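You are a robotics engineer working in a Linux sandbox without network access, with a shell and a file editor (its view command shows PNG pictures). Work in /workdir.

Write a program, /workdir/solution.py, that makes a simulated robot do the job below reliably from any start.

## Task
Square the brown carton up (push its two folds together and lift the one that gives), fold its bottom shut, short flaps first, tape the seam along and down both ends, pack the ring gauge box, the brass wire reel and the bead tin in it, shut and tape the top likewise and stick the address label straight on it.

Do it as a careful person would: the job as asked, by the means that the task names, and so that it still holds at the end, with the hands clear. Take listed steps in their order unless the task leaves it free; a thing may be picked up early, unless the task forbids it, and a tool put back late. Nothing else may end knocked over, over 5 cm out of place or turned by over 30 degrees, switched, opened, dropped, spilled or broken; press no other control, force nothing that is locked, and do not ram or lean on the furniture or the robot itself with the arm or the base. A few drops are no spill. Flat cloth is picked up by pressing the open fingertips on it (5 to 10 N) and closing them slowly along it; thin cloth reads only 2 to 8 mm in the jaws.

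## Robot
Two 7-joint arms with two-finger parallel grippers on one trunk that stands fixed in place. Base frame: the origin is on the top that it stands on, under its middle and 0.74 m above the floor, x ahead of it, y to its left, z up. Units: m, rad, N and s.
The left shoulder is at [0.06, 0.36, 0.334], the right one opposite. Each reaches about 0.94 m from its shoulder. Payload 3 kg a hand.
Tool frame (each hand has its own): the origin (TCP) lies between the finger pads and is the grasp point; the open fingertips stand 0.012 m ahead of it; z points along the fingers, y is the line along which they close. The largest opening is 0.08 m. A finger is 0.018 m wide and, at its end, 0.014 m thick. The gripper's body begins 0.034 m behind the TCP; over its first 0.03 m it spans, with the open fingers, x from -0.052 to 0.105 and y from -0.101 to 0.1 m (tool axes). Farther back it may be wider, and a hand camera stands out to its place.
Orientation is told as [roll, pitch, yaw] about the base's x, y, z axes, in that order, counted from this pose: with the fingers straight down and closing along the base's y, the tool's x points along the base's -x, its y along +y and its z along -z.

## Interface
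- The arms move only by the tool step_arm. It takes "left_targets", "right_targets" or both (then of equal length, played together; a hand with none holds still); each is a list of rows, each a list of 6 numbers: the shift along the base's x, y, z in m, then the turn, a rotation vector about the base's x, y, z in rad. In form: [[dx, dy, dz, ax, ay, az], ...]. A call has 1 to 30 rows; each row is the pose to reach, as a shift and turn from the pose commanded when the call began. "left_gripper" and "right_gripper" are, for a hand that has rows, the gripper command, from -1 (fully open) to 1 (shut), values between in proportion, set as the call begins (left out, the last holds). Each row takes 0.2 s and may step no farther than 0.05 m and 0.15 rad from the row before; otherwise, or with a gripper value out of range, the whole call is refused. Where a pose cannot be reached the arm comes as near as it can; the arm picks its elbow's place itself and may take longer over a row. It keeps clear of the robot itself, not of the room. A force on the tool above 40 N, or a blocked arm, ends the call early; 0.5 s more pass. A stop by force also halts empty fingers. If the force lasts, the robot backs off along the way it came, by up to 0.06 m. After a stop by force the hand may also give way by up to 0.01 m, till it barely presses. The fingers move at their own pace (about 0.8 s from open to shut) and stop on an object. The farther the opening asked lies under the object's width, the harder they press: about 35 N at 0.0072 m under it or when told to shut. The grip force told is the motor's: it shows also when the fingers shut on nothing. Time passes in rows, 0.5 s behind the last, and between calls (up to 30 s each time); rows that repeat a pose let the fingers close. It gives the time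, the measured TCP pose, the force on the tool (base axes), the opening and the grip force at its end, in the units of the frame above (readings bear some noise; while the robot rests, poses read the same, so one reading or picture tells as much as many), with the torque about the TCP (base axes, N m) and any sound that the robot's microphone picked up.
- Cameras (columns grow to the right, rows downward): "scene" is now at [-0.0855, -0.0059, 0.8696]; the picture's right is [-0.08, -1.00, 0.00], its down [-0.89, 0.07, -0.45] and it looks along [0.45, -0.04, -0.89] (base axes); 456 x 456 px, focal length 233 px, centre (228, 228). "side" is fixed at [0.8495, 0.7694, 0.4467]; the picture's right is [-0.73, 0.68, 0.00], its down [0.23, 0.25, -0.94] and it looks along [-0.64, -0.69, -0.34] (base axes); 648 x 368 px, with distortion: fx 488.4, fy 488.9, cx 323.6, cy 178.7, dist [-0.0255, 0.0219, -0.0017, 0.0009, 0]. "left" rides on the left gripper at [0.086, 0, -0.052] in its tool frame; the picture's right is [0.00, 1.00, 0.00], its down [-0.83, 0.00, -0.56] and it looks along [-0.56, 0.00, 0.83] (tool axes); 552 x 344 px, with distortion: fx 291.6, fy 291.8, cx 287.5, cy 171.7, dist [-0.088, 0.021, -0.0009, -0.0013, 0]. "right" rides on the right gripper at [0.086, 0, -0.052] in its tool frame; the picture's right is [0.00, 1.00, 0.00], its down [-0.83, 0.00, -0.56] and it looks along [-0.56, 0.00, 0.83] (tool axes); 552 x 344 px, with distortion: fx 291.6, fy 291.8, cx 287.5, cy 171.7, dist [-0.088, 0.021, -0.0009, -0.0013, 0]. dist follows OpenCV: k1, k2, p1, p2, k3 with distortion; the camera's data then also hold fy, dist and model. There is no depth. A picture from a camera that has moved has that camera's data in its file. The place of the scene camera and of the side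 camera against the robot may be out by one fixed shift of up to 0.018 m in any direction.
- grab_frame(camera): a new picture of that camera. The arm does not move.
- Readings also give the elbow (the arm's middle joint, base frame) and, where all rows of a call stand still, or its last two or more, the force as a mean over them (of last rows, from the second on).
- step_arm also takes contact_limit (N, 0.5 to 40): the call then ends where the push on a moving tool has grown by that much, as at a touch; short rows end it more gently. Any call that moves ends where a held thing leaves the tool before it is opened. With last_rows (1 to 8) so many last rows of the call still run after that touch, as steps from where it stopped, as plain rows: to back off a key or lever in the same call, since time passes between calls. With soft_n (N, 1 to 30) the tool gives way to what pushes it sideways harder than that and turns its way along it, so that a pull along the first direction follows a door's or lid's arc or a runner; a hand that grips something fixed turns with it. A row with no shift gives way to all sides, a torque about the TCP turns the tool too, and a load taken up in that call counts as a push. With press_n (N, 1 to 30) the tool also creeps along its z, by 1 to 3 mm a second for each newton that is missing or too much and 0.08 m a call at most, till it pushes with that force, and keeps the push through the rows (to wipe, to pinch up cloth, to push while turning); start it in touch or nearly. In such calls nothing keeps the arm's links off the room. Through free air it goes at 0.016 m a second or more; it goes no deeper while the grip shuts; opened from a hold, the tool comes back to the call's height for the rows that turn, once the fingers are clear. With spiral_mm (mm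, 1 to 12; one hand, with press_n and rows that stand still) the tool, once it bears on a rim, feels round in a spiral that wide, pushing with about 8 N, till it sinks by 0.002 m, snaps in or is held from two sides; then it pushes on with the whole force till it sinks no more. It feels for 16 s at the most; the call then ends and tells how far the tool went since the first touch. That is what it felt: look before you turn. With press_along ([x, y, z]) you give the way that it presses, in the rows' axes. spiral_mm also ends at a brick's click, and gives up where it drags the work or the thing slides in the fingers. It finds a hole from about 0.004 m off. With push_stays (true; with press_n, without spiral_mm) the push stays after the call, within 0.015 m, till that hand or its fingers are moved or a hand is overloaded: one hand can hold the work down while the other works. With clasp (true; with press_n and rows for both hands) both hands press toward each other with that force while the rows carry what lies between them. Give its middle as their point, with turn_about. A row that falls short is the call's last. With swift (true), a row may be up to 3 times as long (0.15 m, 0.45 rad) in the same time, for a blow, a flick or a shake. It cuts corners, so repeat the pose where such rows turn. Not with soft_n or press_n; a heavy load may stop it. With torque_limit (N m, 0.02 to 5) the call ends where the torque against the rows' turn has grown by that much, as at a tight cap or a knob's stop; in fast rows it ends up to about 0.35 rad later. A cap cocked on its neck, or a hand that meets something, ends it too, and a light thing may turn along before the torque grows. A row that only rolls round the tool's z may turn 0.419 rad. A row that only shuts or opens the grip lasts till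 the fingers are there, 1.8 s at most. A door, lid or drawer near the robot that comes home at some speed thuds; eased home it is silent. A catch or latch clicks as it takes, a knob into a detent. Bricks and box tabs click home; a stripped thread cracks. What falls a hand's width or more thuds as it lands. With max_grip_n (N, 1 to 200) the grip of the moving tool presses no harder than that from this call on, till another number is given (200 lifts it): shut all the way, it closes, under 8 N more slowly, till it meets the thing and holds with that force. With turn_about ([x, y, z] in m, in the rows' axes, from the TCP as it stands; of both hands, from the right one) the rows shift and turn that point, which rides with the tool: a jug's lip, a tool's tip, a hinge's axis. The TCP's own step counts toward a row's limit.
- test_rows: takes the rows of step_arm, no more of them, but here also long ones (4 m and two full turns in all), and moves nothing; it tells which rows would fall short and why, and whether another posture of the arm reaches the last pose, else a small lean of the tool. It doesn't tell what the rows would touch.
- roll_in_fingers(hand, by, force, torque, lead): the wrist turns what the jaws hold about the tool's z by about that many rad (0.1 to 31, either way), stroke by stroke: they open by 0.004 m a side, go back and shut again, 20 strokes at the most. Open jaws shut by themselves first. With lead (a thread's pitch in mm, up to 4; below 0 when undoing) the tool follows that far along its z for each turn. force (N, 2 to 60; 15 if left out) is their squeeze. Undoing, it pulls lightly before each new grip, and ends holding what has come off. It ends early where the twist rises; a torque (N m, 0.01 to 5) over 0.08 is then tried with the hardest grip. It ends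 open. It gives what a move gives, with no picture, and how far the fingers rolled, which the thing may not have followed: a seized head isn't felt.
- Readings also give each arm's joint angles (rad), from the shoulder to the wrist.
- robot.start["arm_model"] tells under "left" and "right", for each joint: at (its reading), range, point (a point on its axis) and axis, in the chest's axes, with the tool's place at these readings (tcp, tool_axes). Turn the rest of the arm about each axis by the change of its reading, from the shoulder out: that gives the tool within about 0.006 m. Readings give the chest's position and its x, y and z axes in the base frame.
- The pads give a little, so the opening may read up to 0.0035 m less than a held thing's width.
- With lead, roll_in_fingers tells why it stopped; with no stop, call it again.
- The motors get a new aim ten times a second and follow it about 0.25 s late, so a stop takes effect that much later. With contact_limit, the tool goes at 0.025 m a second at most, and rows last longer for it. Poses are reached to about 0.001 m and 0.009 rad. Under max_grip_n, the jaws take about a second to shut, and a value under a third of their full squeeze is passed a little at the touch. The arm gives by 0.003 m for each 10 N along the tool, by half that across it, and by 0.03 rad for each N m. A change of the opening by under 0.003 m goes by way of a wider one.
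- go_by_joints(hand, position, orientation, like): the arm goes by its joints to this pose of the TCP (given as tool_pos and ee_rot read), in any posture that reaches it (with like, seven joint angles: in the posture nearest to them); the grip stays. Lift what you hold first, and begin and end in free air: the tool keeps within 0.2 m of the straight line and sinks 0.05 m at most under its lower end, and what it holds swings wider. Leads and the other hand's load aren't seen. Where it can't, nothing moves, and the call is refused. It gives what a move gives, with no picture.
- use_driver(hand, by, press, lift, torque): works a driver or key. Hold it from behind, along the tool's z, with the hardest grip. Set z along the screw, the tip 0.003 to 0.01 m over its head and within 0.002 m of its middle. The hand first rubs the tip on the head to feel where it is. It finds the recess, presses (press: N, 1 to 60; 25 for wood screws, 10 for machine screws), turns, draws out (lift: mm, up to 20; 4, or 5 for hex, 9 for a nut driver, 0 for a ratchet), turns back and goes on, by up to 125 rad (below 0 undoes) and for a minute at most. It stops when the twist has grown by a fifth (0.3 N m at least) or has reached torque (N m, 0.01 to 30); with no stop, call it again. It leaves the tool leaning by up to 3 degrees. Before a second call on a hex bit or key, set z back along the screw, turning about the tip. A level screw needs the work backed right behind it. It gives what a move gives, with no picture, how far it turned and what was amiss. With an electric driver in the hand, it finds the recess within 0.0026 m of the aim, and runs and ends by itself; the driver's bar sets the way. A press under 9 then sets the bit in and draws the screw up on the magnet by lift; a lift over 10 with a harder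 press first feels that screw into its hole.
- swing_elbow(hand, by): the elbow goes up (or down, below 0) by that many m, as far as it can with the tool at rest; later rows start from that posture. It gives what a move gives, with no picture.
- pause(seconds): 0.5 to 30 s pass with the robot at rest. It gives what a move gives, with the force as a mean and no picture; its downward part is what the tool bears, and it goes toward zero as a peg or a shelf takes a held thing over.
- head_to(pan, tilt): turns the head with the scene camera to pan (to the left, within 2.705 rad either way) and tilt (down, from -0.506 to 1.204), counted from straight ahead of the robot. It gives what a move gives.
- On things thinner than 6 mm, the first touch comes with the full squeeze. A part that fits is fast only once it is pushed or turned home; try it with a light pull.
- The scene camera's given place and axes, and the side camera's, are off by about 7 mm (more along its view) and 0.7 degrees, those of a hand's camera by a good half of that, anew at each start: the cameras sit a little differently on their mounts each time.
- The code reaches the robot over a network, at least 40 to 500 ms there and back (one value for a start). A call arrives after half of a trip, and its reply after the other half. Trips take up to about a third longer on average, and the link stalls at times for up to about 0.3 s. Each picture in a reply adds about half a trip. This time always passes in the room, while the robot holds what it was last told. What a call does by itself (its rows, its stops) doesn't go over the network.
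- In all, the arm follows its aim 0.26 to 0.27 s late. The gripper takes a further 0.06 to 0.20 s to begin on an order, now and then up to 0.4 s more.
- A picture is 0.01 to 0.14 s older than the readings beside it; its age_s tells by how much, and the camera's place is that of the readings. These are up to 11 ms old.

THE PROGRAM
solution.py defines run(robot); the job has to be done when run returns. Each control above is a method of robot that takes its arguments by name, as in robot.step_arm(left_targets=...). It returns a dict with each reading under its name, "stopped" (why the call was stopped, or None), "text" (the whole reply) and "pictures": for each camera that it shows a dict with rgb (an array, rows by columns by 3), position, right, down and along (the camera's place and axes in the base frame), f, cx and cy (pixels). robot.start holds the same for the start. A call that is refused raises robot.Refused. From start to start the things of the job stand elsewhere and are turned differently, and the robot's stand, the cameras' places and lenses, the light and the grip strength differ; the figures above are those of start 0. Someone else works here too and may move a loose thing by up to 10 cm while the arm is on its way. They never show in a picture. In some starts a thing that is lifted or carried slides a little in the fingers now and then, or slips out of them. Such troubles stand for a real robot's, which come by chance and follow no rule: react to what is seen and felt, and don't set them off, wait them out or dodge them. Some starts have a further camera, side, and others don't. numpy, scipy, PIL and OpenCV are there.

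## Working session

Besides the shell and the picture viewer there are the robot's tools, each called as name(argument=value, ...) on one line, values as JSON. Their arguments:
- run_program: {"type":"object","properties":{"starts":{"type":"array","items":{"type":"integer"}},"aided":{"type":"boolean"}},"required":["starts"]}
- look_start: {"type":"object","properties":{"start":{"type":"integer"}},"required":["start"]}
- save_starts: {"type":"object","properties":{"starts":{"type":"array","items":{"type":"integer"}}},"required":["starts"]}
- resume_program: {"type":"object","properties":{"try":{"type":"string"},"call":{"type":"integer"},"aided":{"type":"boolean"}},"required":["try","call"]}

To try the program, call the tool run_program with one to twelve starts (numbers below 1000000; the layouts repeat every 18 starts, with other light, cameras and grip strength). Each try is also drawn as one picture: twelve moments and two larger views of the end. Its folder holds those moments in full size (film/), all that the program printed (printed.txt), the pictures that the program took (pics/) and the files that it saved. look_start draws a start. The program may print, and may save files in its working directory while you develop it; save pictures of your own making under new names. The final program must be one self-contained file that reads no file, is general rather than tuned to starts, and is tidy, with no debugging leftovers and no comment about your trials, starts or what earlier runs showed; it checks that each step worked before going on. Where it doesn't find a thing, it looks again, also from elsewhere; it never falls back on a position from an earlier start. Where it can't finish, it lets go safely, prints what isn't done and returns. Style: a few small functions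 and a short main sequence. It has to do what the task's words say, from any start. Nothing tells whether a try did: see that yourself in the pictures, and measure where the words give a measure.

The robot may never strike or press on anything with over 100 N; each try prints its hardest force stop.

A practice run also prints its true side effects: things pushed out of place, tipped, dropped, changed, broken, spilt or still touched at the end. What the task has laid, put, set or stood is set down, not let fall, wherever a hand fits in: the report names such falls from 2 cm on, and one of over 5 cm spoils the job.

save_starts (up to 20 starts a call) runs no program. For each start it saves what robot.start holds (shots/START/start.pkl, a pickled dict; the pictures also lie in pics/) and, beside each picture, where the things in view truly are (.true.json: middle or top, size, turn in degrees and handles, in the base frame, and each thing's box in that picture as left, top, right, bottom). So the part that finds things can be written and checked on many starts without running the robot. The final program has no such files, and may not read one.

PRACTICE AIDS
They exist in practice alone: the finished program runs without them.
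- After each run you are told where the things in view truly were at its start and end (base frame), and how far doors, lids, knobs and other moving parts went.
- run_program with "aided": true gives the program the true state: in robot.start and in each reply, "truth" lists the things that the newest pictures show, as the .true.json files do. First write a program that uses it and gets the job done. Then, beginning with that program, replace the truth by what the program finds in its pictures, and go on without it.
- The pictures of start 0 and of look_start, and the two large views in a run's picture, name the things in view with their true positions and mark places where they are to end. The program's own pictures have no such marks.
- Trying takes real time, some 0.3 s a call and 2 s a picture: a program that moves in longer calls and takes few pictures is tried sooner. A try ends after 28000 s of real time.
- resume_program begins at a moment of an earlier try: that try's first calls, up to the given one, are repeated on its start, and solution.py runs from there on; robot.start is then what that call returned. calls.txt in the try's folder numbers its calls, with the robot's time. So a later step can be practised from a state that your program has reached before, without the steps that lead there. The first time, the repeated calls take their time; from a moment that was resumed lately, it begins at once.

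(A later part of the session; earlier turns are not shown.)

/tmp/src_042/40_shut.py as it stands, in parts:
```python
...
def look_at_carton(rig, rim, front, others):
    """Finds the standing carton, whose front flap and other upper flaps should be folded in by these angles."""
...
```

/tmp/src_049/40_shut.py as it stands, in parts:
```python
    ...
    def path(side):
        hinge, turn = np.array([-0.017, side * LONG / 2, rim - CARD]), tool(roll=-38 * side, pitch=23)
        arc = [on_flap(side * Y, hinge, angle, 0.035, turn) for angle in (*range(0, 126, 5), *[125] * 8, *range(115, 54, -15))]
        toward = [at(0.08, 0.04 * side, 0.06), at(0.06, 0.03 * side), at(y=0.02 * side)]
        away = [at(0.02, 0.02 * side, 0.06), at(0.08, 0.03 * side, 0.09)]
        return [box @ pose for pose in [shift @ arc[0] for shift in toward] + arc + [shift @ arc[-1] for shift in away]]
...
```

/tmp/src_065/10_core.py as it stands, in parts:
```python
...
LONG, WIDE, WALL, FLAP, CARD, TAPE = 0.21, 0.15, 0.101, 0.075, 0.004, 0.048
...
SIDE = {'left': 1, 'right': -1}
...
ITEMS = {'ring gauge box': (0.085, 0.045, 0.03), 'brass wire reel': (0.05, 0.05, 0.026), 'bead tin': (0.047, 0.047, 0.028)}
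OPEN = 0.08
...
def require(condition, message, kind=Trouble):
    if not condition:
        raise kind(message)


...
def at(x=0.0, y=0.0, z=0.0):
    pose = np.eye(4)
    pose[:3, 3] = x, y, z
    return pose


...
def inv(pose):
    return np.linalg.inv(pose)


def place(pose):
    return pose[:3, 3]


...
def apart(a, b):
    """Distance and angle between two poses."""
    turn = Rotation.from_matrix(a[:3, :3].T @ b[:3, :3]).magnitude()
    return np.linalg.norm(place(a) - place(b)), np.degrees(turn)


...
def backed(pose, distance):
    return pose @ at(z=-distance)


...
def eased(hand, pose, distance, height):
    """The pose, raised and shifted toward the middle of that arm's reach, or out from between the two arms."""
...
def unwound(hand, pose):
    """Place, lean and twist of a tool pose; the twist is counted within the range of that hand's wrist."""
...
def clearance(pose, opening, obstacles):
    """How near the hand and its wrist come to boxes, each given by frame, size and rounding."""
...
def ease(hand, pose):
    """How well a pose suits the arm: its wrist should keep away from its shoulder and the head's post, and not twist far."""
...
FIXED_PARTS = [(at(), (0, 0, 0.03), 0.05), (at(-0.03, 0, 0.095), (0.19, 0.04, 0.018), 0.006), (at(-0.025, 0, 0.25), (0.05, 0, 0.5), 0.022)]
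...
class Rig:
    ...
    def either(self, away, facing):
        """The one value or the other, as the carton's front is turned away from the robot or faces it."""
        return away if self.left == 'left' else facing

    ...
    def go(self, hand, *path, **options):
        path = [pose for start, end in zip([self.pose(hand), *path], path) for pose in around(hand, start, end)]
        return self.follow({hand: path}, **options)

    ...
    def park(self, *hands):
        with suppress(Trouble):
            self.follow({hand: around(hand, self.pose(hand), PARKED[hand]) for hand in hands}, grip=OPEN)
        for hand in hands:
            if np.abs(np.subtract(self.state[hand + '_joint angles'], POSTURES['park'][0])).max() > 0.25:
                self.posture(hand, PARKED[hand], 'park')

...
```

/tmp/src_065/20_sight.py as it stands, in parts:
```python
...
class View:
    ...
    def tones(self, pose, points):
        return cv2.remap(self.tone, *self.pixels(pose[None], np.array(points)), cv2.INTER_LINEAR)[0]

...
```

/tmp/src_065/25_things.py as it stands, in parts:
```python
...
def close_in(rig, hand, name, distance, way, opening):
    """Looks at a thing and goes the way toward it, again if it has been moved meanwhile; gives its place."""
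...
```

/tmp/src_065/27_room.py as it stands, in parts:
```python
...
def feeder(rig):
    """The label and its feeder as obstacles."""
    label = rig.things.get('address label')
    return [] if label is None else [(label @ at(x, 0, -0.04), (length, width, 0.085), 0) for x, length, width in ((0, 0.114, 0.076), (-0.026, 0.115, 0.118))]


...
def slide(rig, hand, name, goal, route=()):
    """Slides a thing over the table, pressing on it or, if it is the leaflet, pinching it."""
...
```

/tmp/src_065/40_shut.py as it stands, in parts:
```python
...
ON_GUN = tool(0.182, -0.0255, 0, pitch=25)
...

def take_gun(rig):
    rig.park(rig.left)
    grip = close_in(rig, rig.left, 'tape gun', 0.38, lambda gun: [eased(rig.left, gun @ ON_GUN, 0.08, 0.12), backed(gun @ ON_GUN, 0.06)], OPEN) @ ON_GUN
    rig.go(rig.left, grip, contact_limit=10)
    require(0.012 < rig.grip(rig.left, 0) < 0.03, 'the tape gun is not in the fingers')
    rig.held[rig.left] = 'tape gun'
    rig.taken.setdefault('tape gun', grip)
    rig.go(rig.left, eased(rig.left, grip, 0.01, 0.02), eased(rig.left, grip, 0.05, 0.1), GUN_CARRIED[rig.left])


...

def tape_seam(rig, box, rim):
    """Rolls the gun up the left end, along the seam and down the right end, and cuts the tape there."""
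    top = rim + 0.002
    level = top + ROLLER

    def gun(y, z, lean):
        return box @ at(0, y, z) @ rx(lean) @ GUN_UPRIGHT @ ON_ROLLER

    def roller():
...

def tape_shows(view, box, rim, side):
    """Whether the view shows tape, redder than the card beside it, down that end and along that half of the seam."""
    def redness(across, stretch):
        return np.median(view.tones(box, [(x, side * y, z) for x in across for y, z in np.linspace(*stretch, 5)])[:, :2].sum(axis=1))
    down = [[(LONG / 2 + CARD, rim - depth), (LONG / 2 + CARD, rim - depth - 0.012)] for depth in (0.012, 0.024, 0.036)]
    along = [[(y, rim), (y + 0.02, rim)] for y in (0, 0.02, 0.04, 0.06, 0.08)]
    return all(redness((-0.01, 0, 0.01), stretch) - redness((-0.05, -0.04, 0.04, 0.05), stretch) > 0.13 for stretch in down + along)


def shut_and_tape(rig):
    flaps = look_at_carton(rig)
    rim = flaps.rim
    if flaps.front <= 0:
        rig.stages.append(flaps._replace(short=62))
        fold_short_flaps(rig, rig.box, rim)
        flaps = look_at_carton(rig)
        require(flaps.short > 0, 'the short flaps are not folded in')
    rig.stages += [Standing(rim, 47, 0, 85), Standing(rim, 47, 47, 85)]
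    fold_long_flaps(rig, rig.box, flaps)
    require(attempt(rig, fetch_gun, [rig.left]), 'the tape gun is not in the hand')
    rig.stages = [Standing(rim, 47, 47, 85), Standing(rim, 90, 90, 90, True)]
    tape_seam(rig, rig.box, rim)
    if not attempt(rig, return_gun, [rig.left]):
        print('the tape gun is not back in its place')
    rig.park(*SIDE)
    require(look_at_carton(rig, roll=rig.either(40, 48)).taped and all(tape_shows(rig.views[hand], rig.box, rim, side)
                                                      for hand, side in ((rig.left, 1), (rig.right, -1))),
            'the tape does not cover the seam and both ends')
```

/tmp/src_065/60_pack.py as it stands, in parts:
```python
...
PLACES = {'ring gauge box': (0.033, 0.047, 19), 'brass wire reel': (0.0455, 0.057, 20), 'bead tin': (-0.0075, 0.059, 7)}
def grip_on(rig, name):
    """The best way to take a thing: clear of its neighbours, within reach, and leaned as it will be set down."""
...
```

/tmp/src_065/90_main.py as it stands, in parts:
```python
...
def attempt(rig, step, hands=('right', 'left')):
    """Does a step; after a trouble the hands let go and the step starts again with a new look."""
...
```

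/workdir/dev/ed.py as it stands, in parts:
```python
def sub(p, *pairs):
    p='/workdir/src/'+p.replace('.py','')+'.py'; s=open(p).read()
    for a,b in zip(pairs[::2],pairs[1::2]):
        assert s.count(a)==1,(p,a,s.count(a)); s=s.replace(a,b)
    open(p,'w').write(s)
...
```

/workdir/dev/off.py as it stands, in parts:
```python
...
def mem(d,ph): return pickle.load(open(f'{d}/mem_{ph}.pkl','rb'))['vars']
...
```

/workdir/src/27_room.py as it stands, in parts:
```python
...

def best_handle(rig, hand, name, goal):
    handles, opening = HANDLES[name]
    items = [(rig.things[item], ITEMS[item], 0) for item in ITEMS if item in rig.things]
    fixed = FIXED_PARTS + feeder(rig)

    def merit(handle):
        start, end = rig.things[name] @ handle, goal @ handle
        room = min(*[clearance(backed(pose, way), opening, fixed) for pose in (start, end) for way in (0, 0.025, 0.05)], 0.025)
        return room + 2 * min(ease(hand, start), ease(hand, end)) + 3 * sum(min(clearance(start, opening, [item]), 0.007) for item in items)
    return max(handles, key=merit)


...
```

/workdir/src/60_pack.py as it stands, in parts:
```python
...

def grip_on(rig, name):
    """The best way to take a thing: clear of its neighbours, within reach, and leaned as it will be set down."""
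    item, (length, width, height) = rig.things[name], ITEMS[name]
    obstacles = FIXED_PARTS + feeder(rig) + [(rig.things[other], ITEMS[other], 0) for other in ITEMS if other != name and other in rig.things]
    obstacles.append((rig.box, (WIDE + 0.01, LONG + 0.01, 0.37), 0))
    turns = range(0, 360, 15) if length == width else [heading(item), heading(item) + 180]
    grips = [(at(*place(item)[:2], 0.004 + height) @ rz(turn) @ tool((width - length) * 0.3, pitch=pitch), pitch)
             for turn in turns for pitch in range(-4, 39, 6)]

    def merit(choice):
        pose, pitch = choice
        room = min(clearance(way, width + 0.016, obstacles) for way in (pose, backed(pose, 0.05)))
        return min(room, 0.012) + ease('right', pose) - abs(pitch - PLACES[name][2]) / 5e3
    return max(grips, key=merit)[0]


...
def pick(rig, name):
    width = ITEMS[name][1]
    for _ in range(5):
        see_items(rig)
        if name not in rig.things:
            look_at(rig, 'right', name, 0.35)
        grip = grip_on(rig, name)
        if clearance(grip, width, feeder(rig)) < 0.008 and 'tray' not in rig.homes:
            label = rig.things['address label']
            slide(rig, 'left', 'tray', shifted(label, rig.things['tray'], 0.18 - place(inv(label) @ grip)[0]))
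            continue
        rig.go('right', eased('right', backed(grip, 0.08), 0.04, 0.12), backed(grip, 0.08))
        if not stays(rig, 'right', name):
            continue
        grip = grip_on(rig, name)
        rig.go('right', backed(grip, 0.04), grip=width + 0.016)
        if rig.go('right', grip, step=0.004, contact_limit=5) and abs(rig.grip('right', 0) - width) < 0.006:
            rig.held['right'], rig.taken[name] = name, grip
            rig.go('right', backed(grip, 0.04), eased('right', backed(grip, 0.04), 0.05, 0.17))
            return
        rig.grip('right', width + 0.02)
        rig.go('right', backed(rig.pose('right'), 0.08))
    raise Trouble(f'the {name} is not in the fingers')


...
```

View /tmp/m.png

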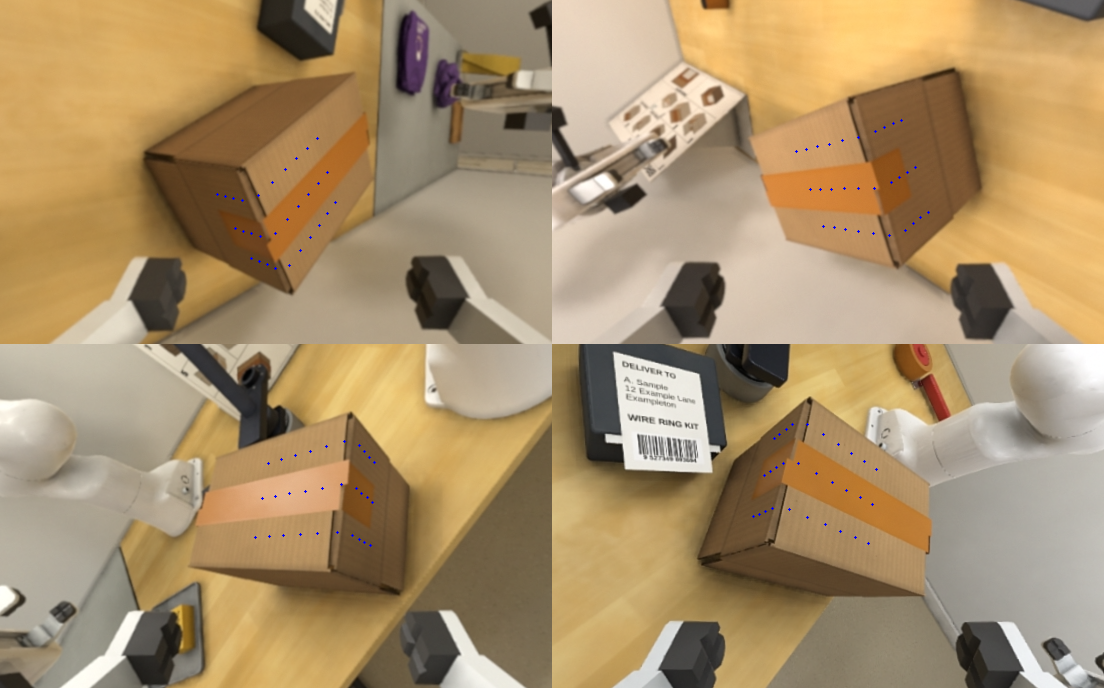

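```bash
cd /workdir/dev; python - <<'E'
from ed import *
s=open('/workdir/src/40_shut.py').read()
a=s.index('def tape_shows('); b=s.index('def shut_and_tape(')
s=s[:a]+'''def tape_shows(rig, rim):
    """Whether tape, redder than the card beside it, shows down both ends and along the seam."""
    def redness(hand, across, stretch):
        points = [(x, y, z) for x in across for y, z in np.linspace(*stretch, 5)]
        return np.median(rig.views[hand].tones(rig.box, points)[:, :2].sum(axis=1))

    def shows(hand, *stretch):
        return redness(hand, (-0.01, 0, 0.01), stretch) - redness(hand, (-0.05, -0.04, 0.04, 0.05), stretch) > 0.13

    ends = {rig.left: LONG / 2 + CARD, rig.right: -LONG / 2 - CARD}
    down = [shows(hand, (y, rim - depth), (y, rim - depth - 0.012)) for hand, y in ends.items() for depth in (0.012, 0.025)]
    along = [any(shows(hand, (y, rim), (y + 0.02, rim)) for hand in SIDE) for y in np.arange(-0.1, 0.09, 0.02)]
    return all(down + along)


'''+s[b:]
a=s.index("    if not attempt(rig, return_gun")
s=s[:a]+'''    if not attempt(rig, return_gun, [rig.left]) and not attempt(rig, retrieve_gun):
        print('the tape gun is not back in its place')
    rig.park(*SIDE)
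    require(look_at_carton(rig, roll=rig.either(40, 48)).taped and tape_shows(rig, rim), 'the tape does not cover the seam and both ends')


'''
open('/workdir/src/40_shut.py','w').write(s)
sub('40_shut','''def shut_and_tape(rig):
    flaps''','''def shut_and_tape(rig):
    retrieve_gun(rig)
    flaps''','''def take_gun(rig):
    rig.park(rig.left)
    grip = close_in(rig, rig.left, 'tape gun', 0.38, lambda gun: [eased(rig.left, gun @ ON_GUN, 0.08, 0.12), backed(gun @ ON_GUN, 0.06)], OPEN) @ ON_GUN
''','''def take_gun(rig):
    def way(gun):
        hover = backed(gun @ ON_GUN, 0.06)
        require(clearance(hover, OPEN, surroundings(rig)) > 0, 'there is no room for the hand at the tape gun')
        return eased(rig.left, gun @ ON_GUN, 0.08, 0.12), hover

    rig.park(rig.left)
    grip = close_in(rig, rig.left, 'tape gun', 0.38, way, OPEN) @ ON_GUN
''','''def tape_seam(''','''def retrieve_gun(rig):
    """Slides a gun that was lost, and lies where it cannot be taken, back to its place."""
    if 'tape gun' in rig.taken:
        home = rig.taken['tape gun'] @ inv(ON_GUN)
        if apart(rig.things['tape gun'], home)[0] > 0.05:
            rig.homes.setdefault('tape gun', (rig.left, home))
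            slide(rig, rig.left, 'tape gun', home)


def tape_seam(''')
sub('27_room','''def best_handle(''','''def surroundings(rig):
    """What lies beyond the place of work, and the carton if it stands, as obstacles."""
    stands = isinstance(rig.stages[-1], Standing)
    return [(at(1.245), (1, 3, 3), 0)] + ([(rig.box @ at(z=0.09), (WIDE, LONG, 0.18), 0)] if stands else [])


def best_handle(''','''    fixed = FIXED_PARTS + feeder(rig)
''','''    fixed = FIXED_PARTS + feeder(rig) + (surroundings(rig) if name == 'tape gun' else [])
''')
sub('60_pack','def grip_on(rig, name):','def grip_on(rig, name, failed):',
"""abs(pitch - PLACES[name][2]) / 5e3
""","""abs(pitch - PLACES[name][2]) / 5e3 - sum(apart(pose, other)[1] < 30 for other in failed)
""","""    width = ITEMS[name][1]
    for""","""    width, failed = ITEMS[name][1], []
    for""","""        grip = grip_on(rig, name)
        if clearance""","""        grip = grip_on(rig, name, failed)
        if clearance""","""        grip = grip_on(rig, name)
        rig.go('right', backed(grip, 0.04), grip=width + 0.016)
        if rig.go('right', grip, step=0.004, contact_limit=5) and abs(rig.grip('right', 0) - width) < 0.006:
""","""        grip = grip_on(rig, name, failed)
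        try:
            rig.go('right', backed(grip, 0.04), grip=width + 0.016)
            reached = rig.go('right', grip, step=0.004, contact_limit=5)
        except OutOfReach:
            reached = False
            failed.append(grip)
        if reached and abs(rig.grip('right', 0) - width) < 0.006:
""")
E
cat > /tmp/t2.py <<'E'
import sys; sys.path.insert(0,'/workdir/dev')
from off import *
import types
m=mem('/workdir/runs/065_start39','pack'); rig=types.SimpleNamespace(**m); rig.things={k:v for k,v in rig.things.items() if k not in ITEMS}
rig.things['bead tin']=at(.081,.195,.018); failed=[]
for i in range(5):
    g=grip_on(rig,'bead tin',failed); failed.append(g)
    print(unwound('right',g).round(2),[round(clearance(g,.063,[p]),3) for p in FIXED_PARTS[:3]+FIXED_PARTS[3:6]+feeder(rig)],round(ease('right',g),3),place(backed(g,.207)).round(2))
E
python /tmp/t2.py; cd ..; python dev/pk.py 2 0.9 $(ls runs/065_start41/p1[12]*_stand_[lr]*.pkl | head -4)
```

```text
[  0.08   0.2    0.03  12.12  -7.     0.   240.  ] [np.float64(0.107), np.float64(0.107), np.float64(0.072), np.float64(0.034), np.float64(0.007), np.float64(0.022), np.float64(0.055), np.float64(0.065)] 0.174 [0.06 0.15 0.23]
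[  0.08   0.2    0.03  19.    32.91  -0.   -30.  ] [np.float64(0.064), np.float64(0.054), np.float64(0.088), np.float64(0.04), np.float64(0.005), np.float64(0.109), np.float64(0.046), np.float64(0.055)] 0.178 [0.19 0.13 0.2 ]
[  0.08   0.2    0.03   3.86   1.04  -0.   105.  ] [np.float64(0.101), np.float64(0.073), np.float64(0.116), np.float64(0.051), np.float64(0.015), np.float64(-0.01), np.float64(0.082), np.float64(0.077)] 0.186 [0.08 0.18 0.24]
[ 0.08  0.2   0.03  3.86 -1.04  0.   75.  ] [np.float64(0.074), np.float64(0.059), np.float64(0.077), np.float64(0.05), np.float64(0.02), np.float64(-0.011), np.float64(0.049), np.float64(0.067)] 0.185 [0.08 0.18 0.24]
[  0.08   0.2    0.03   2.83   2.83  -0.   135.  ] [np.float64(0.07), np.float64(0.077), np.float64(0.085), np.float64(0.041), np.float64(0.007), np.float64(-0.012), np.float64(0.052), np.float64(0.077)] 0.185 [0.09 0.18 0.24]
```

View /tmp/m.png

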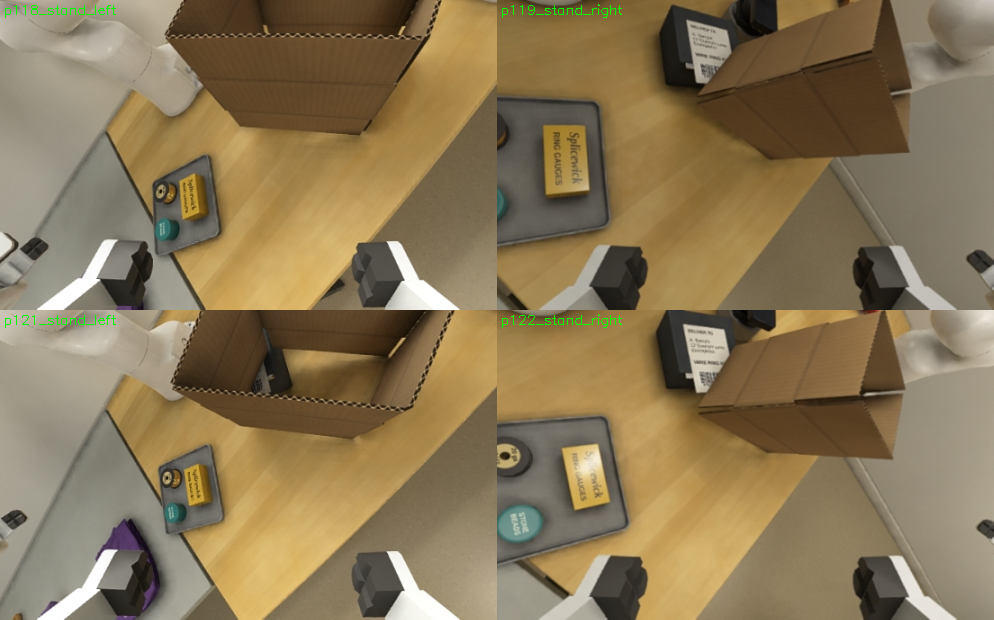

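```bash
cd /workdir; cat src/27_room.py; sed -n '/^def stand_up/,$p' src/30_square.py
```

```text
# ---------------------------------------------------------------- making room

def fingertips(points, turns, pitches=(0,)):
    return [at(x, y, z + 0.011) @ rz(turn) @ tool(pitch=pitch) for (x, y, z), turn, pitch in product(points, turns, pitches)]


# The poses, in a thing's frame, by which a hand may slide it, best first, and the opening of the fingers.
HANDLES = {
    'flat carton': (fingertips(product((0, 0.04, -0.04), (0.03, -0.04), [0.012]), [90]), OPEN),
    'shut carton': (fingertips([(0, 0, UPRIGHT)], range(0, 360, 90)), OPEN),
    'tape gun': (fingertips([(0.105, -0.0534, 0.031)], range(0, 360, 15), [30]), 0.035),
    'tray': (fingertips(product(*[(0, 0.005, -0.005, 0.015, -0.015, 0.035, -0.035)] * 2, [-0.007]), range(0, 360, 90), (8, -8)), 0.055),
    'leaflet': ([BOARD @ at(-0.18, -0.195, -0.001) @ rx(90) @ DOWN], 0.04),
}


def feeder(rig):
    """The label and its feeder as obstacles."""
    label = rig.things.get('address label')
    return [] if label is None else [(label @ at(x, 0, -0.04), (length, width, 0.085), 0) for x, length, width in ((0, 0.114, 0.076), (-0.026, 0.115, 0.118))]


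def surroundings(rig):
    """What lies beyond the place of work, and the carton if it stands, as obstacles."""
    stands = isinstance(rig.stages[-1], Standing)
    return [(at(1.245), (1, 3, 3), 0)] + ([(rig.box @ at(z=0.09), (WIDE, LONG, 0.18), 0)] if stands else [])


def best_handle(rig, hand, name, goal):
    handles, opening = HANDLES[name]
    items = [(rig.things[item], ITEMS[item], 0) for item in ITEMS if item in rig.things]
    fixed = FIXED_PARTS + feeder(rig) + (surroundings(rig) if name == 'tape gun' else [])

    def merit(handle):
        start, end = rig.things[name] @ handle, goal @ handle
        room = min(*[clearance(backed(pose, way), opening, fixed) for pose in (start, end) for way in (0, 0.025, 0.05)], 0.025)
        return room + 2 * min(ease(hand, start), ease(hand, end)) + 3 * sum(min(clearance(start, opening, [item]), 0.007) for item in items)
    return max(handles, key=merit)


def slide(rig, hand, name, goal, route=()):
    """Slides a thing over the table, pressing on it or, if it is the leaflet, pinching it."""
    rig.park(*SIDE)
    for _ in range(5):
        looker = 'left' if rig.things.get(name, goal)[1, 3] > 0 else 'right'
        thing = look_at(rig, looker, name, 0.4)
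        rig.homes.setdefault(name, (hand, thing))
        if name == 'tray':
            find_items(rig, rig.view(looker))
        rig.park(looker)
        if name in ('tray', 'shut carton'):
            goal = goal @ rz(90 * round((heading(thing) - heading(goal)) / 90))
        distance, angle = apart(thing, goal)
        if distance < 0.012 and angle < 4:
            return thing
        handle = best_handle(rig, hand, name, goal)
        start, end = thing @ handle, goal @ handle
        rig.go(hand, eased(hand, backed(start, 0.05), 0, 0.13), backed(start, 0.06), backed(start, 0.025), grip=HANDLES[name][1])
        if name == 'leaflet':
            rig.go(hand, start, step=0.005)
            require(rig.grip(hand, 0) > 0.0003, 'the leaflet is not in the fingers')
            rig.go(hand, end, step=0.015, swing=3)
            rig.grip(hand, 0.03)
        else:
            rig.go(hand, raised(start, 0.007), step=0.005)
            rig.go(hand, raised(start, -0.015), step=0.002, contact_limit=4)
            start, end = [raised(pose, rig.pose(hand)[2, 3] - start[2, 3]) for pose in (start, end)]
            # A thing under the fingertips turns only while it slides, so a short way takes a detour.
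            halfway = eased(hand, wound((unwound(hand, start) + unwound(hand, end)) / 2), np.clip(0.0025 * angle - distance / 2, 0, 0.04) * (name != 'tray'), 0)
            way = [raised(pose @ handle, start[2, 3] - (pose @ handle)[2, 3]) for pose in route if apart(pose, goal)[0] < distance]
            rig.go(hand, *[None] * 6, *way or [halfway], end, step=0.012, swing=3, press_n=16, press_along=[0, 0, -1])
        rig.go(hand, backed(end, 0.05), eased(hand, backed(end, 0.05), 0, 0.13))
        rig.park(hand)
        rig.things[name] = goal
    raise Trouble(f'the {name} does not slide to its place')


def settle(rig, edge):
    """Chooses where the carton is to stand and to lie, and gives where things that are in the way there are to go."""
    if edge is None:
        rig.left, rig.right = 'right', 'left'
        rig.spot, rig.last_place = at(0.516, -0.088) @ rz(206), at(0.28, -0.22) @ rz(200)
        rig.bed = rig.rest = at(0.51, -0.14) @ rz(185)
        label = rig.things['address label'] if 'address label' in rig.things else look_at(rig, 'left', 'address label', 0.4)
        return {'leaflet': at(0.63, -0.77) @ rz(177), 'tape gun': at(0.34, -0.56, 0.029) @ rz(230),
                'tray': label @ at(0.142, -0.073, -0.063) @ rz(-3)}
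    if heading(edge) > 20:
        rig.spot, rig.bed, rig.rest = at(0.243, 0.115) @ rz(-9), at(0.345, -0.03) @ rz(-5), at(0.29, 0.11) @ rz(-12)
        rig.route, rig.last_place = [at(0.2, 0.17) @ rz(43), at(0.29, 0.08) @ rz(25)], at(0.17, 0.15) @ rz(30)
        return {'tray': at(0.37, -0.28, 0.012) @ rz(15)}
    rig.spot = at(min(0.288, edge[0, 3] - 0.089), 0.135) @ rz(-12)
    rig.bed = rig.rest = at(min(0.278, edge[0, 3] - 0.054), 0.135) @ rz(-12)
    return {}


def make_room(rig):
    """The hand on the gun's side will tape; if it is the right one, the carton's front has to face the robot."""
    gun = rig.things['tape gun'] if 'tape gun' in rig.things else look_at(rig, 'left', 'tape gun', 0.4)
    edge, score = fit(rig.views[:1], edge_model(), at(0.38), (0.3, 0.35, 0, 55, 0), 6000)
    require(gun[1, 3] < 0 or score > 0.3, "the table's edge is not to be seen")
    for name, goal in settle(rig, edge if gun[1, 3] > 0 else None).items():
        slide(rig, 'right', name, goal)


def put_back(rig):
    """Slides what was moved to make room back to its place, and first the carton out of its way."""
    if rig.last_place is not None:
        rig.things.setdefault('shut carton', rig.box)
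        slide(rig, rig.right, 'shut carton', rig.last_place)
    for name in ('leaflet', 'tray', 'tape gun'):
        if name in rig.homes:
            slide(rig, rig.homes[name][0], name, rig.homes[name][1])
            del rig.homes[name]


def stand_up(rig):
    """Takes the lying carton by its upper long flap and stands it on its other end."""
    stage = look_at_carton(rig)
    if isinstance(stage, Standing):
        return
    rim = UPRIGHT if stage.taped else UPSIDE_DOWN
    grip, ready = [at(x, -0.05, z) @ rz(-10) @ tool(pitch=pitch, yaw=90)
                   for x, z, pitch in ((FLAP_TIP - 0.006, WIDE + 1.5 * CARD, 90), (FLAP_TIP + 0.04, WIDE + 0.07, rig.either(90, 45)))]
    start, end = rig.box @ grip, rig.spot @ at(WIDE / 2 + CARD, 0, rim - WALL / 2) @ ry(-90) @ grip
    rig.park(*SIDE)
    rig.go(rig.right, rig.box @ ready, grip=0.03)
    rig.posture(rig.right, rig.box @ ready, 'upper flap')
    rig.go(rig.right, backed(start, 0.04), start, step=0.015)
    require(rig.grip(rig.right, 0) > 0.0003, 'the upper flap is not in the fingers')
    rig.stages.append(Standing(rim, 0, 0, 0))
    path = [wound(unwound(rig.right, start) * (1 - part) + unwound(rig.right, end) * part) for part in np.linspace(0, 1, 10)]
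    for pose, turned in zip(path, range(0, 91, 10)):
        pose[1, 3] = np.interp(turned, [10, 55], [start[1, 3], end[1, 3]])
        pose[2, 3] = 0.025 + end[2, 3] * sin(turned) + start[2, 3] * cos(turned)
    rig.go(rig.right, *path, raised(end, 0.008), step=0.025, swing=5)
    rig.go(rig.right, raised(end, -0.004), step=0.002, contact_limit=3)
    rig.grip(rig.right, 0.03)
    rig.go(rig.right, backed(rig.pose(rig.right), 0.06))
    rig.park(*SIDE)
    rig.box = rig.spot
    require(isinstance(look_at_carton(rig), Standing), 'the carton does not stand')
```

```bash
cd /workdir; cat src/60_pack.py; cat src/90_main.py
```

```text
# ---------------------------------------------------------------- packing
# The hand fits only into the carton's middle, so the box goes on the floor there and the round things on the box.

PLACES = {'ring gauge box': (0.033, 0.047, 19), 'brass wire reel': (0.0455, 0.057, 20), 'bead tin': (-0.0075, 0.059, 7)}


def grip_on(rig, name, failed):
    """The best way to take a thing: clear of its neighbours, within reach, and leaned as it will be set down."""
    item, (length, width, height) = rig.things[name], ITEMS[name]
    obstacles = FIXED_PARTS + feeder(rig) + [(rig.things[other], ITEMS[other], 0) for other in ITEMS if other != name and other in rig.things]
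    obstacles.append((rig.box, (WIDE + 0.01, LONG + 0.01, 0.37), 0))
    turns = range(0, 360, 15) if length == width else [heading(item), heading(item) + 180]
    grips = [(at(*place(item)[:2], 0.004 + height) @ rz(turn) @ tool((width - length) * 0.3, pitch=pitch), pitch)
             for turn in turns for pitch in range(-4, 39, 6)]

    def merit(choice):
        pose, pitch = choice
        room = min(clearance(way, width + 0.016, obstacles) for way in (pose, backed(pose, 0.05)))
        return min(room, 0.012) + ease('right', pose) - abs(pitch - PLACES[name][2]) / 5e3 - sum(apart(pose, other)[1] < 30 for other in failed)
    return max(grips, key=merit)[0]


def see_items(rig):
    tray = rig.things['tray'] if 'tray' in rig.things else search(rig, 'right', 'tray')
    rig.go('right', over(place(tray), 0.4, 'right'), grip=OPEN)
    rig.posture('right', rig.pose('right'), 'picking')
    find_items(rig, rig.view('right'))


def pick(rig, name):
    width, failed = ITEMS[name][1], []
    for _ in range(5):
        see_items(rig)
        if name not in rig.things:
            look_at(rig, 'right', name, 0.35)
        grip = grip_on(rig, name, failed)
        if clearance(grip, width, feeder(rig)) < 0.008 and 'tray' not in rig.homes:
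            label = rig.things['address label']
            slide(rig, 'left', 'tray', shifted(label, rig.things['tray'], 0.18 - place(inv(label) @ grip)[0]))
            continue
        rig.go('right', eased('right', backed(grip, 0.08), 0.04, 0.12), backed(grip, 0.08))
        if not stays(rig, 'right', name):
            continue
        grip = grip_on(rig, name, failed)
        try:
            rig.go('right', backed(grip, 0.04), grip=width + 0.016)
            reached = rig.go('right', grip, step=0.004, contact_limit=5)
        except OutOfReach:
            reached = False
            failed.append(grip)
        if reached and abs(rig.grip('right', 0) - width) < 0.006:
            rig.held['right'], rig.taken[name] = name, grip
            rig.go('right', backed(grip, 0.04), eased('right', backed(grip, 0.04), 0.05, 0.17))
            return
        rig.grip('right', width + 0.02)
        rig.go('right', backed(rig.pose('right'), 0.08))
    raise Trouble(f'the {name} is not in the fingers')


def in_carton(rig, name, height):
    """The right hand at that height over a thing's place in the carton; it just fits between the carton's ends."""
    x, _, pitch = PLACES[name]
    return rig.box @ at(x, -0.003, height) @ rx(-3) @ rz(180) @ tool(pitch=pitch)


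def stow(rig, name):
    height = PLACES[name][1]
    rig.go('right', in_carton(rig, name, 0.24), in_carton(rig, name, 0.17))
    require(rig.go('right', in_carton(rig, name, height + 0.02), step=0.005, contact_limit=6), 'the hand does not go into the carton')
    rig.go('right', in_carton(rig, name, height), step=0.002, contact_limit=3)
    rig.grip('right', ITEMS[name][1] + 0.014)
    del rig.held['right']
    rig.go('right', in_carton(rig, name, 0.17), step=0.02)


def is_packed(rig, name):
    rig.go('right', in_carton(rig, name, 0.24))
    return fit([rig.view('right')], MODELS[name][0], rig.box @ at(z=0.035), (0.06, 0.09, 0.016, 180, 0), 8000)[1] > FOUND


def pack(rig):
    look_at_carton(rig)
    rig.park('left')
    for name in ITEMS:
        if name not in rig.packed and not (name in rig.taken and is_packed(rig, name)):
            pick(rig, name)
            stow(rig, name)
            require(is_packed(rig, name), f'the {name} is not in the carton')
        rig.things.pop(name, None)
        rig.packed.add(name)
    rig.park(*SIDE)


# ---------------------------------------------------------------- the job

TRIES = 3
PATIENCE = 1900


def let_go(rig, hands):
    """Sets down what the hands hold, draws them back and parks them."""
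    for hand in hands:
        if hand not in rig.held:
            rig.go(hand, backed(rig.pose(hand), 0.003), *[None] * 4, grip=min(rig.opening(hand) + 0.016, OPEN))
        clear = backed(rig.pose(hand), 0.05)
        with suppress(Trouble):
            rig.go(hand, clear, raised(clear, max(0.3 - clear[2, 3], 0.03)), step=0.015)
    for hand in hands:
        if rig.held.get(hand) == 'tape gun':
            return_gun(rig)
        elif hand in rig.held:
            put_down(rig, hand)
        rig.park(hand)


def attempt(rig, step, hands=('right', 'left')):
    """Does a step; after a trouble the hands let go and the step starts again with a new look."""
    for _ in range(TRIES):
        try:
            step(rig)
            return True
        except (Trouble, rig.robot.Refused) as trouble:
            print(f'{step.__name__}: {trouble}')
        for order in (hands, hands[::-1], hands):
            try:
                let_go(rig, order)
                break
            except (Trouble, rig.robot.Refused) as trouble:
                print(f'letting go: {trouble}')
        if rig.state['time'] > PATIENCE:
            break
    return False


STEPS = [survey, make_room, square_up, stand_up, shut_and_tape, lay_down, stand_up, splay_front_flap, pack, shut_and_tape, stick_label, put_back]


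def run(robot):
    rig = Rig(robot)
    for done, step in enumerate(STEPS):
        if not attempt(rig, step):
            print('not done:', ', '.join(step.__name__.replace('_', ' ') for step in STEPS[done:]))
            return
    print('the carton is packed, taped and labelled')
```

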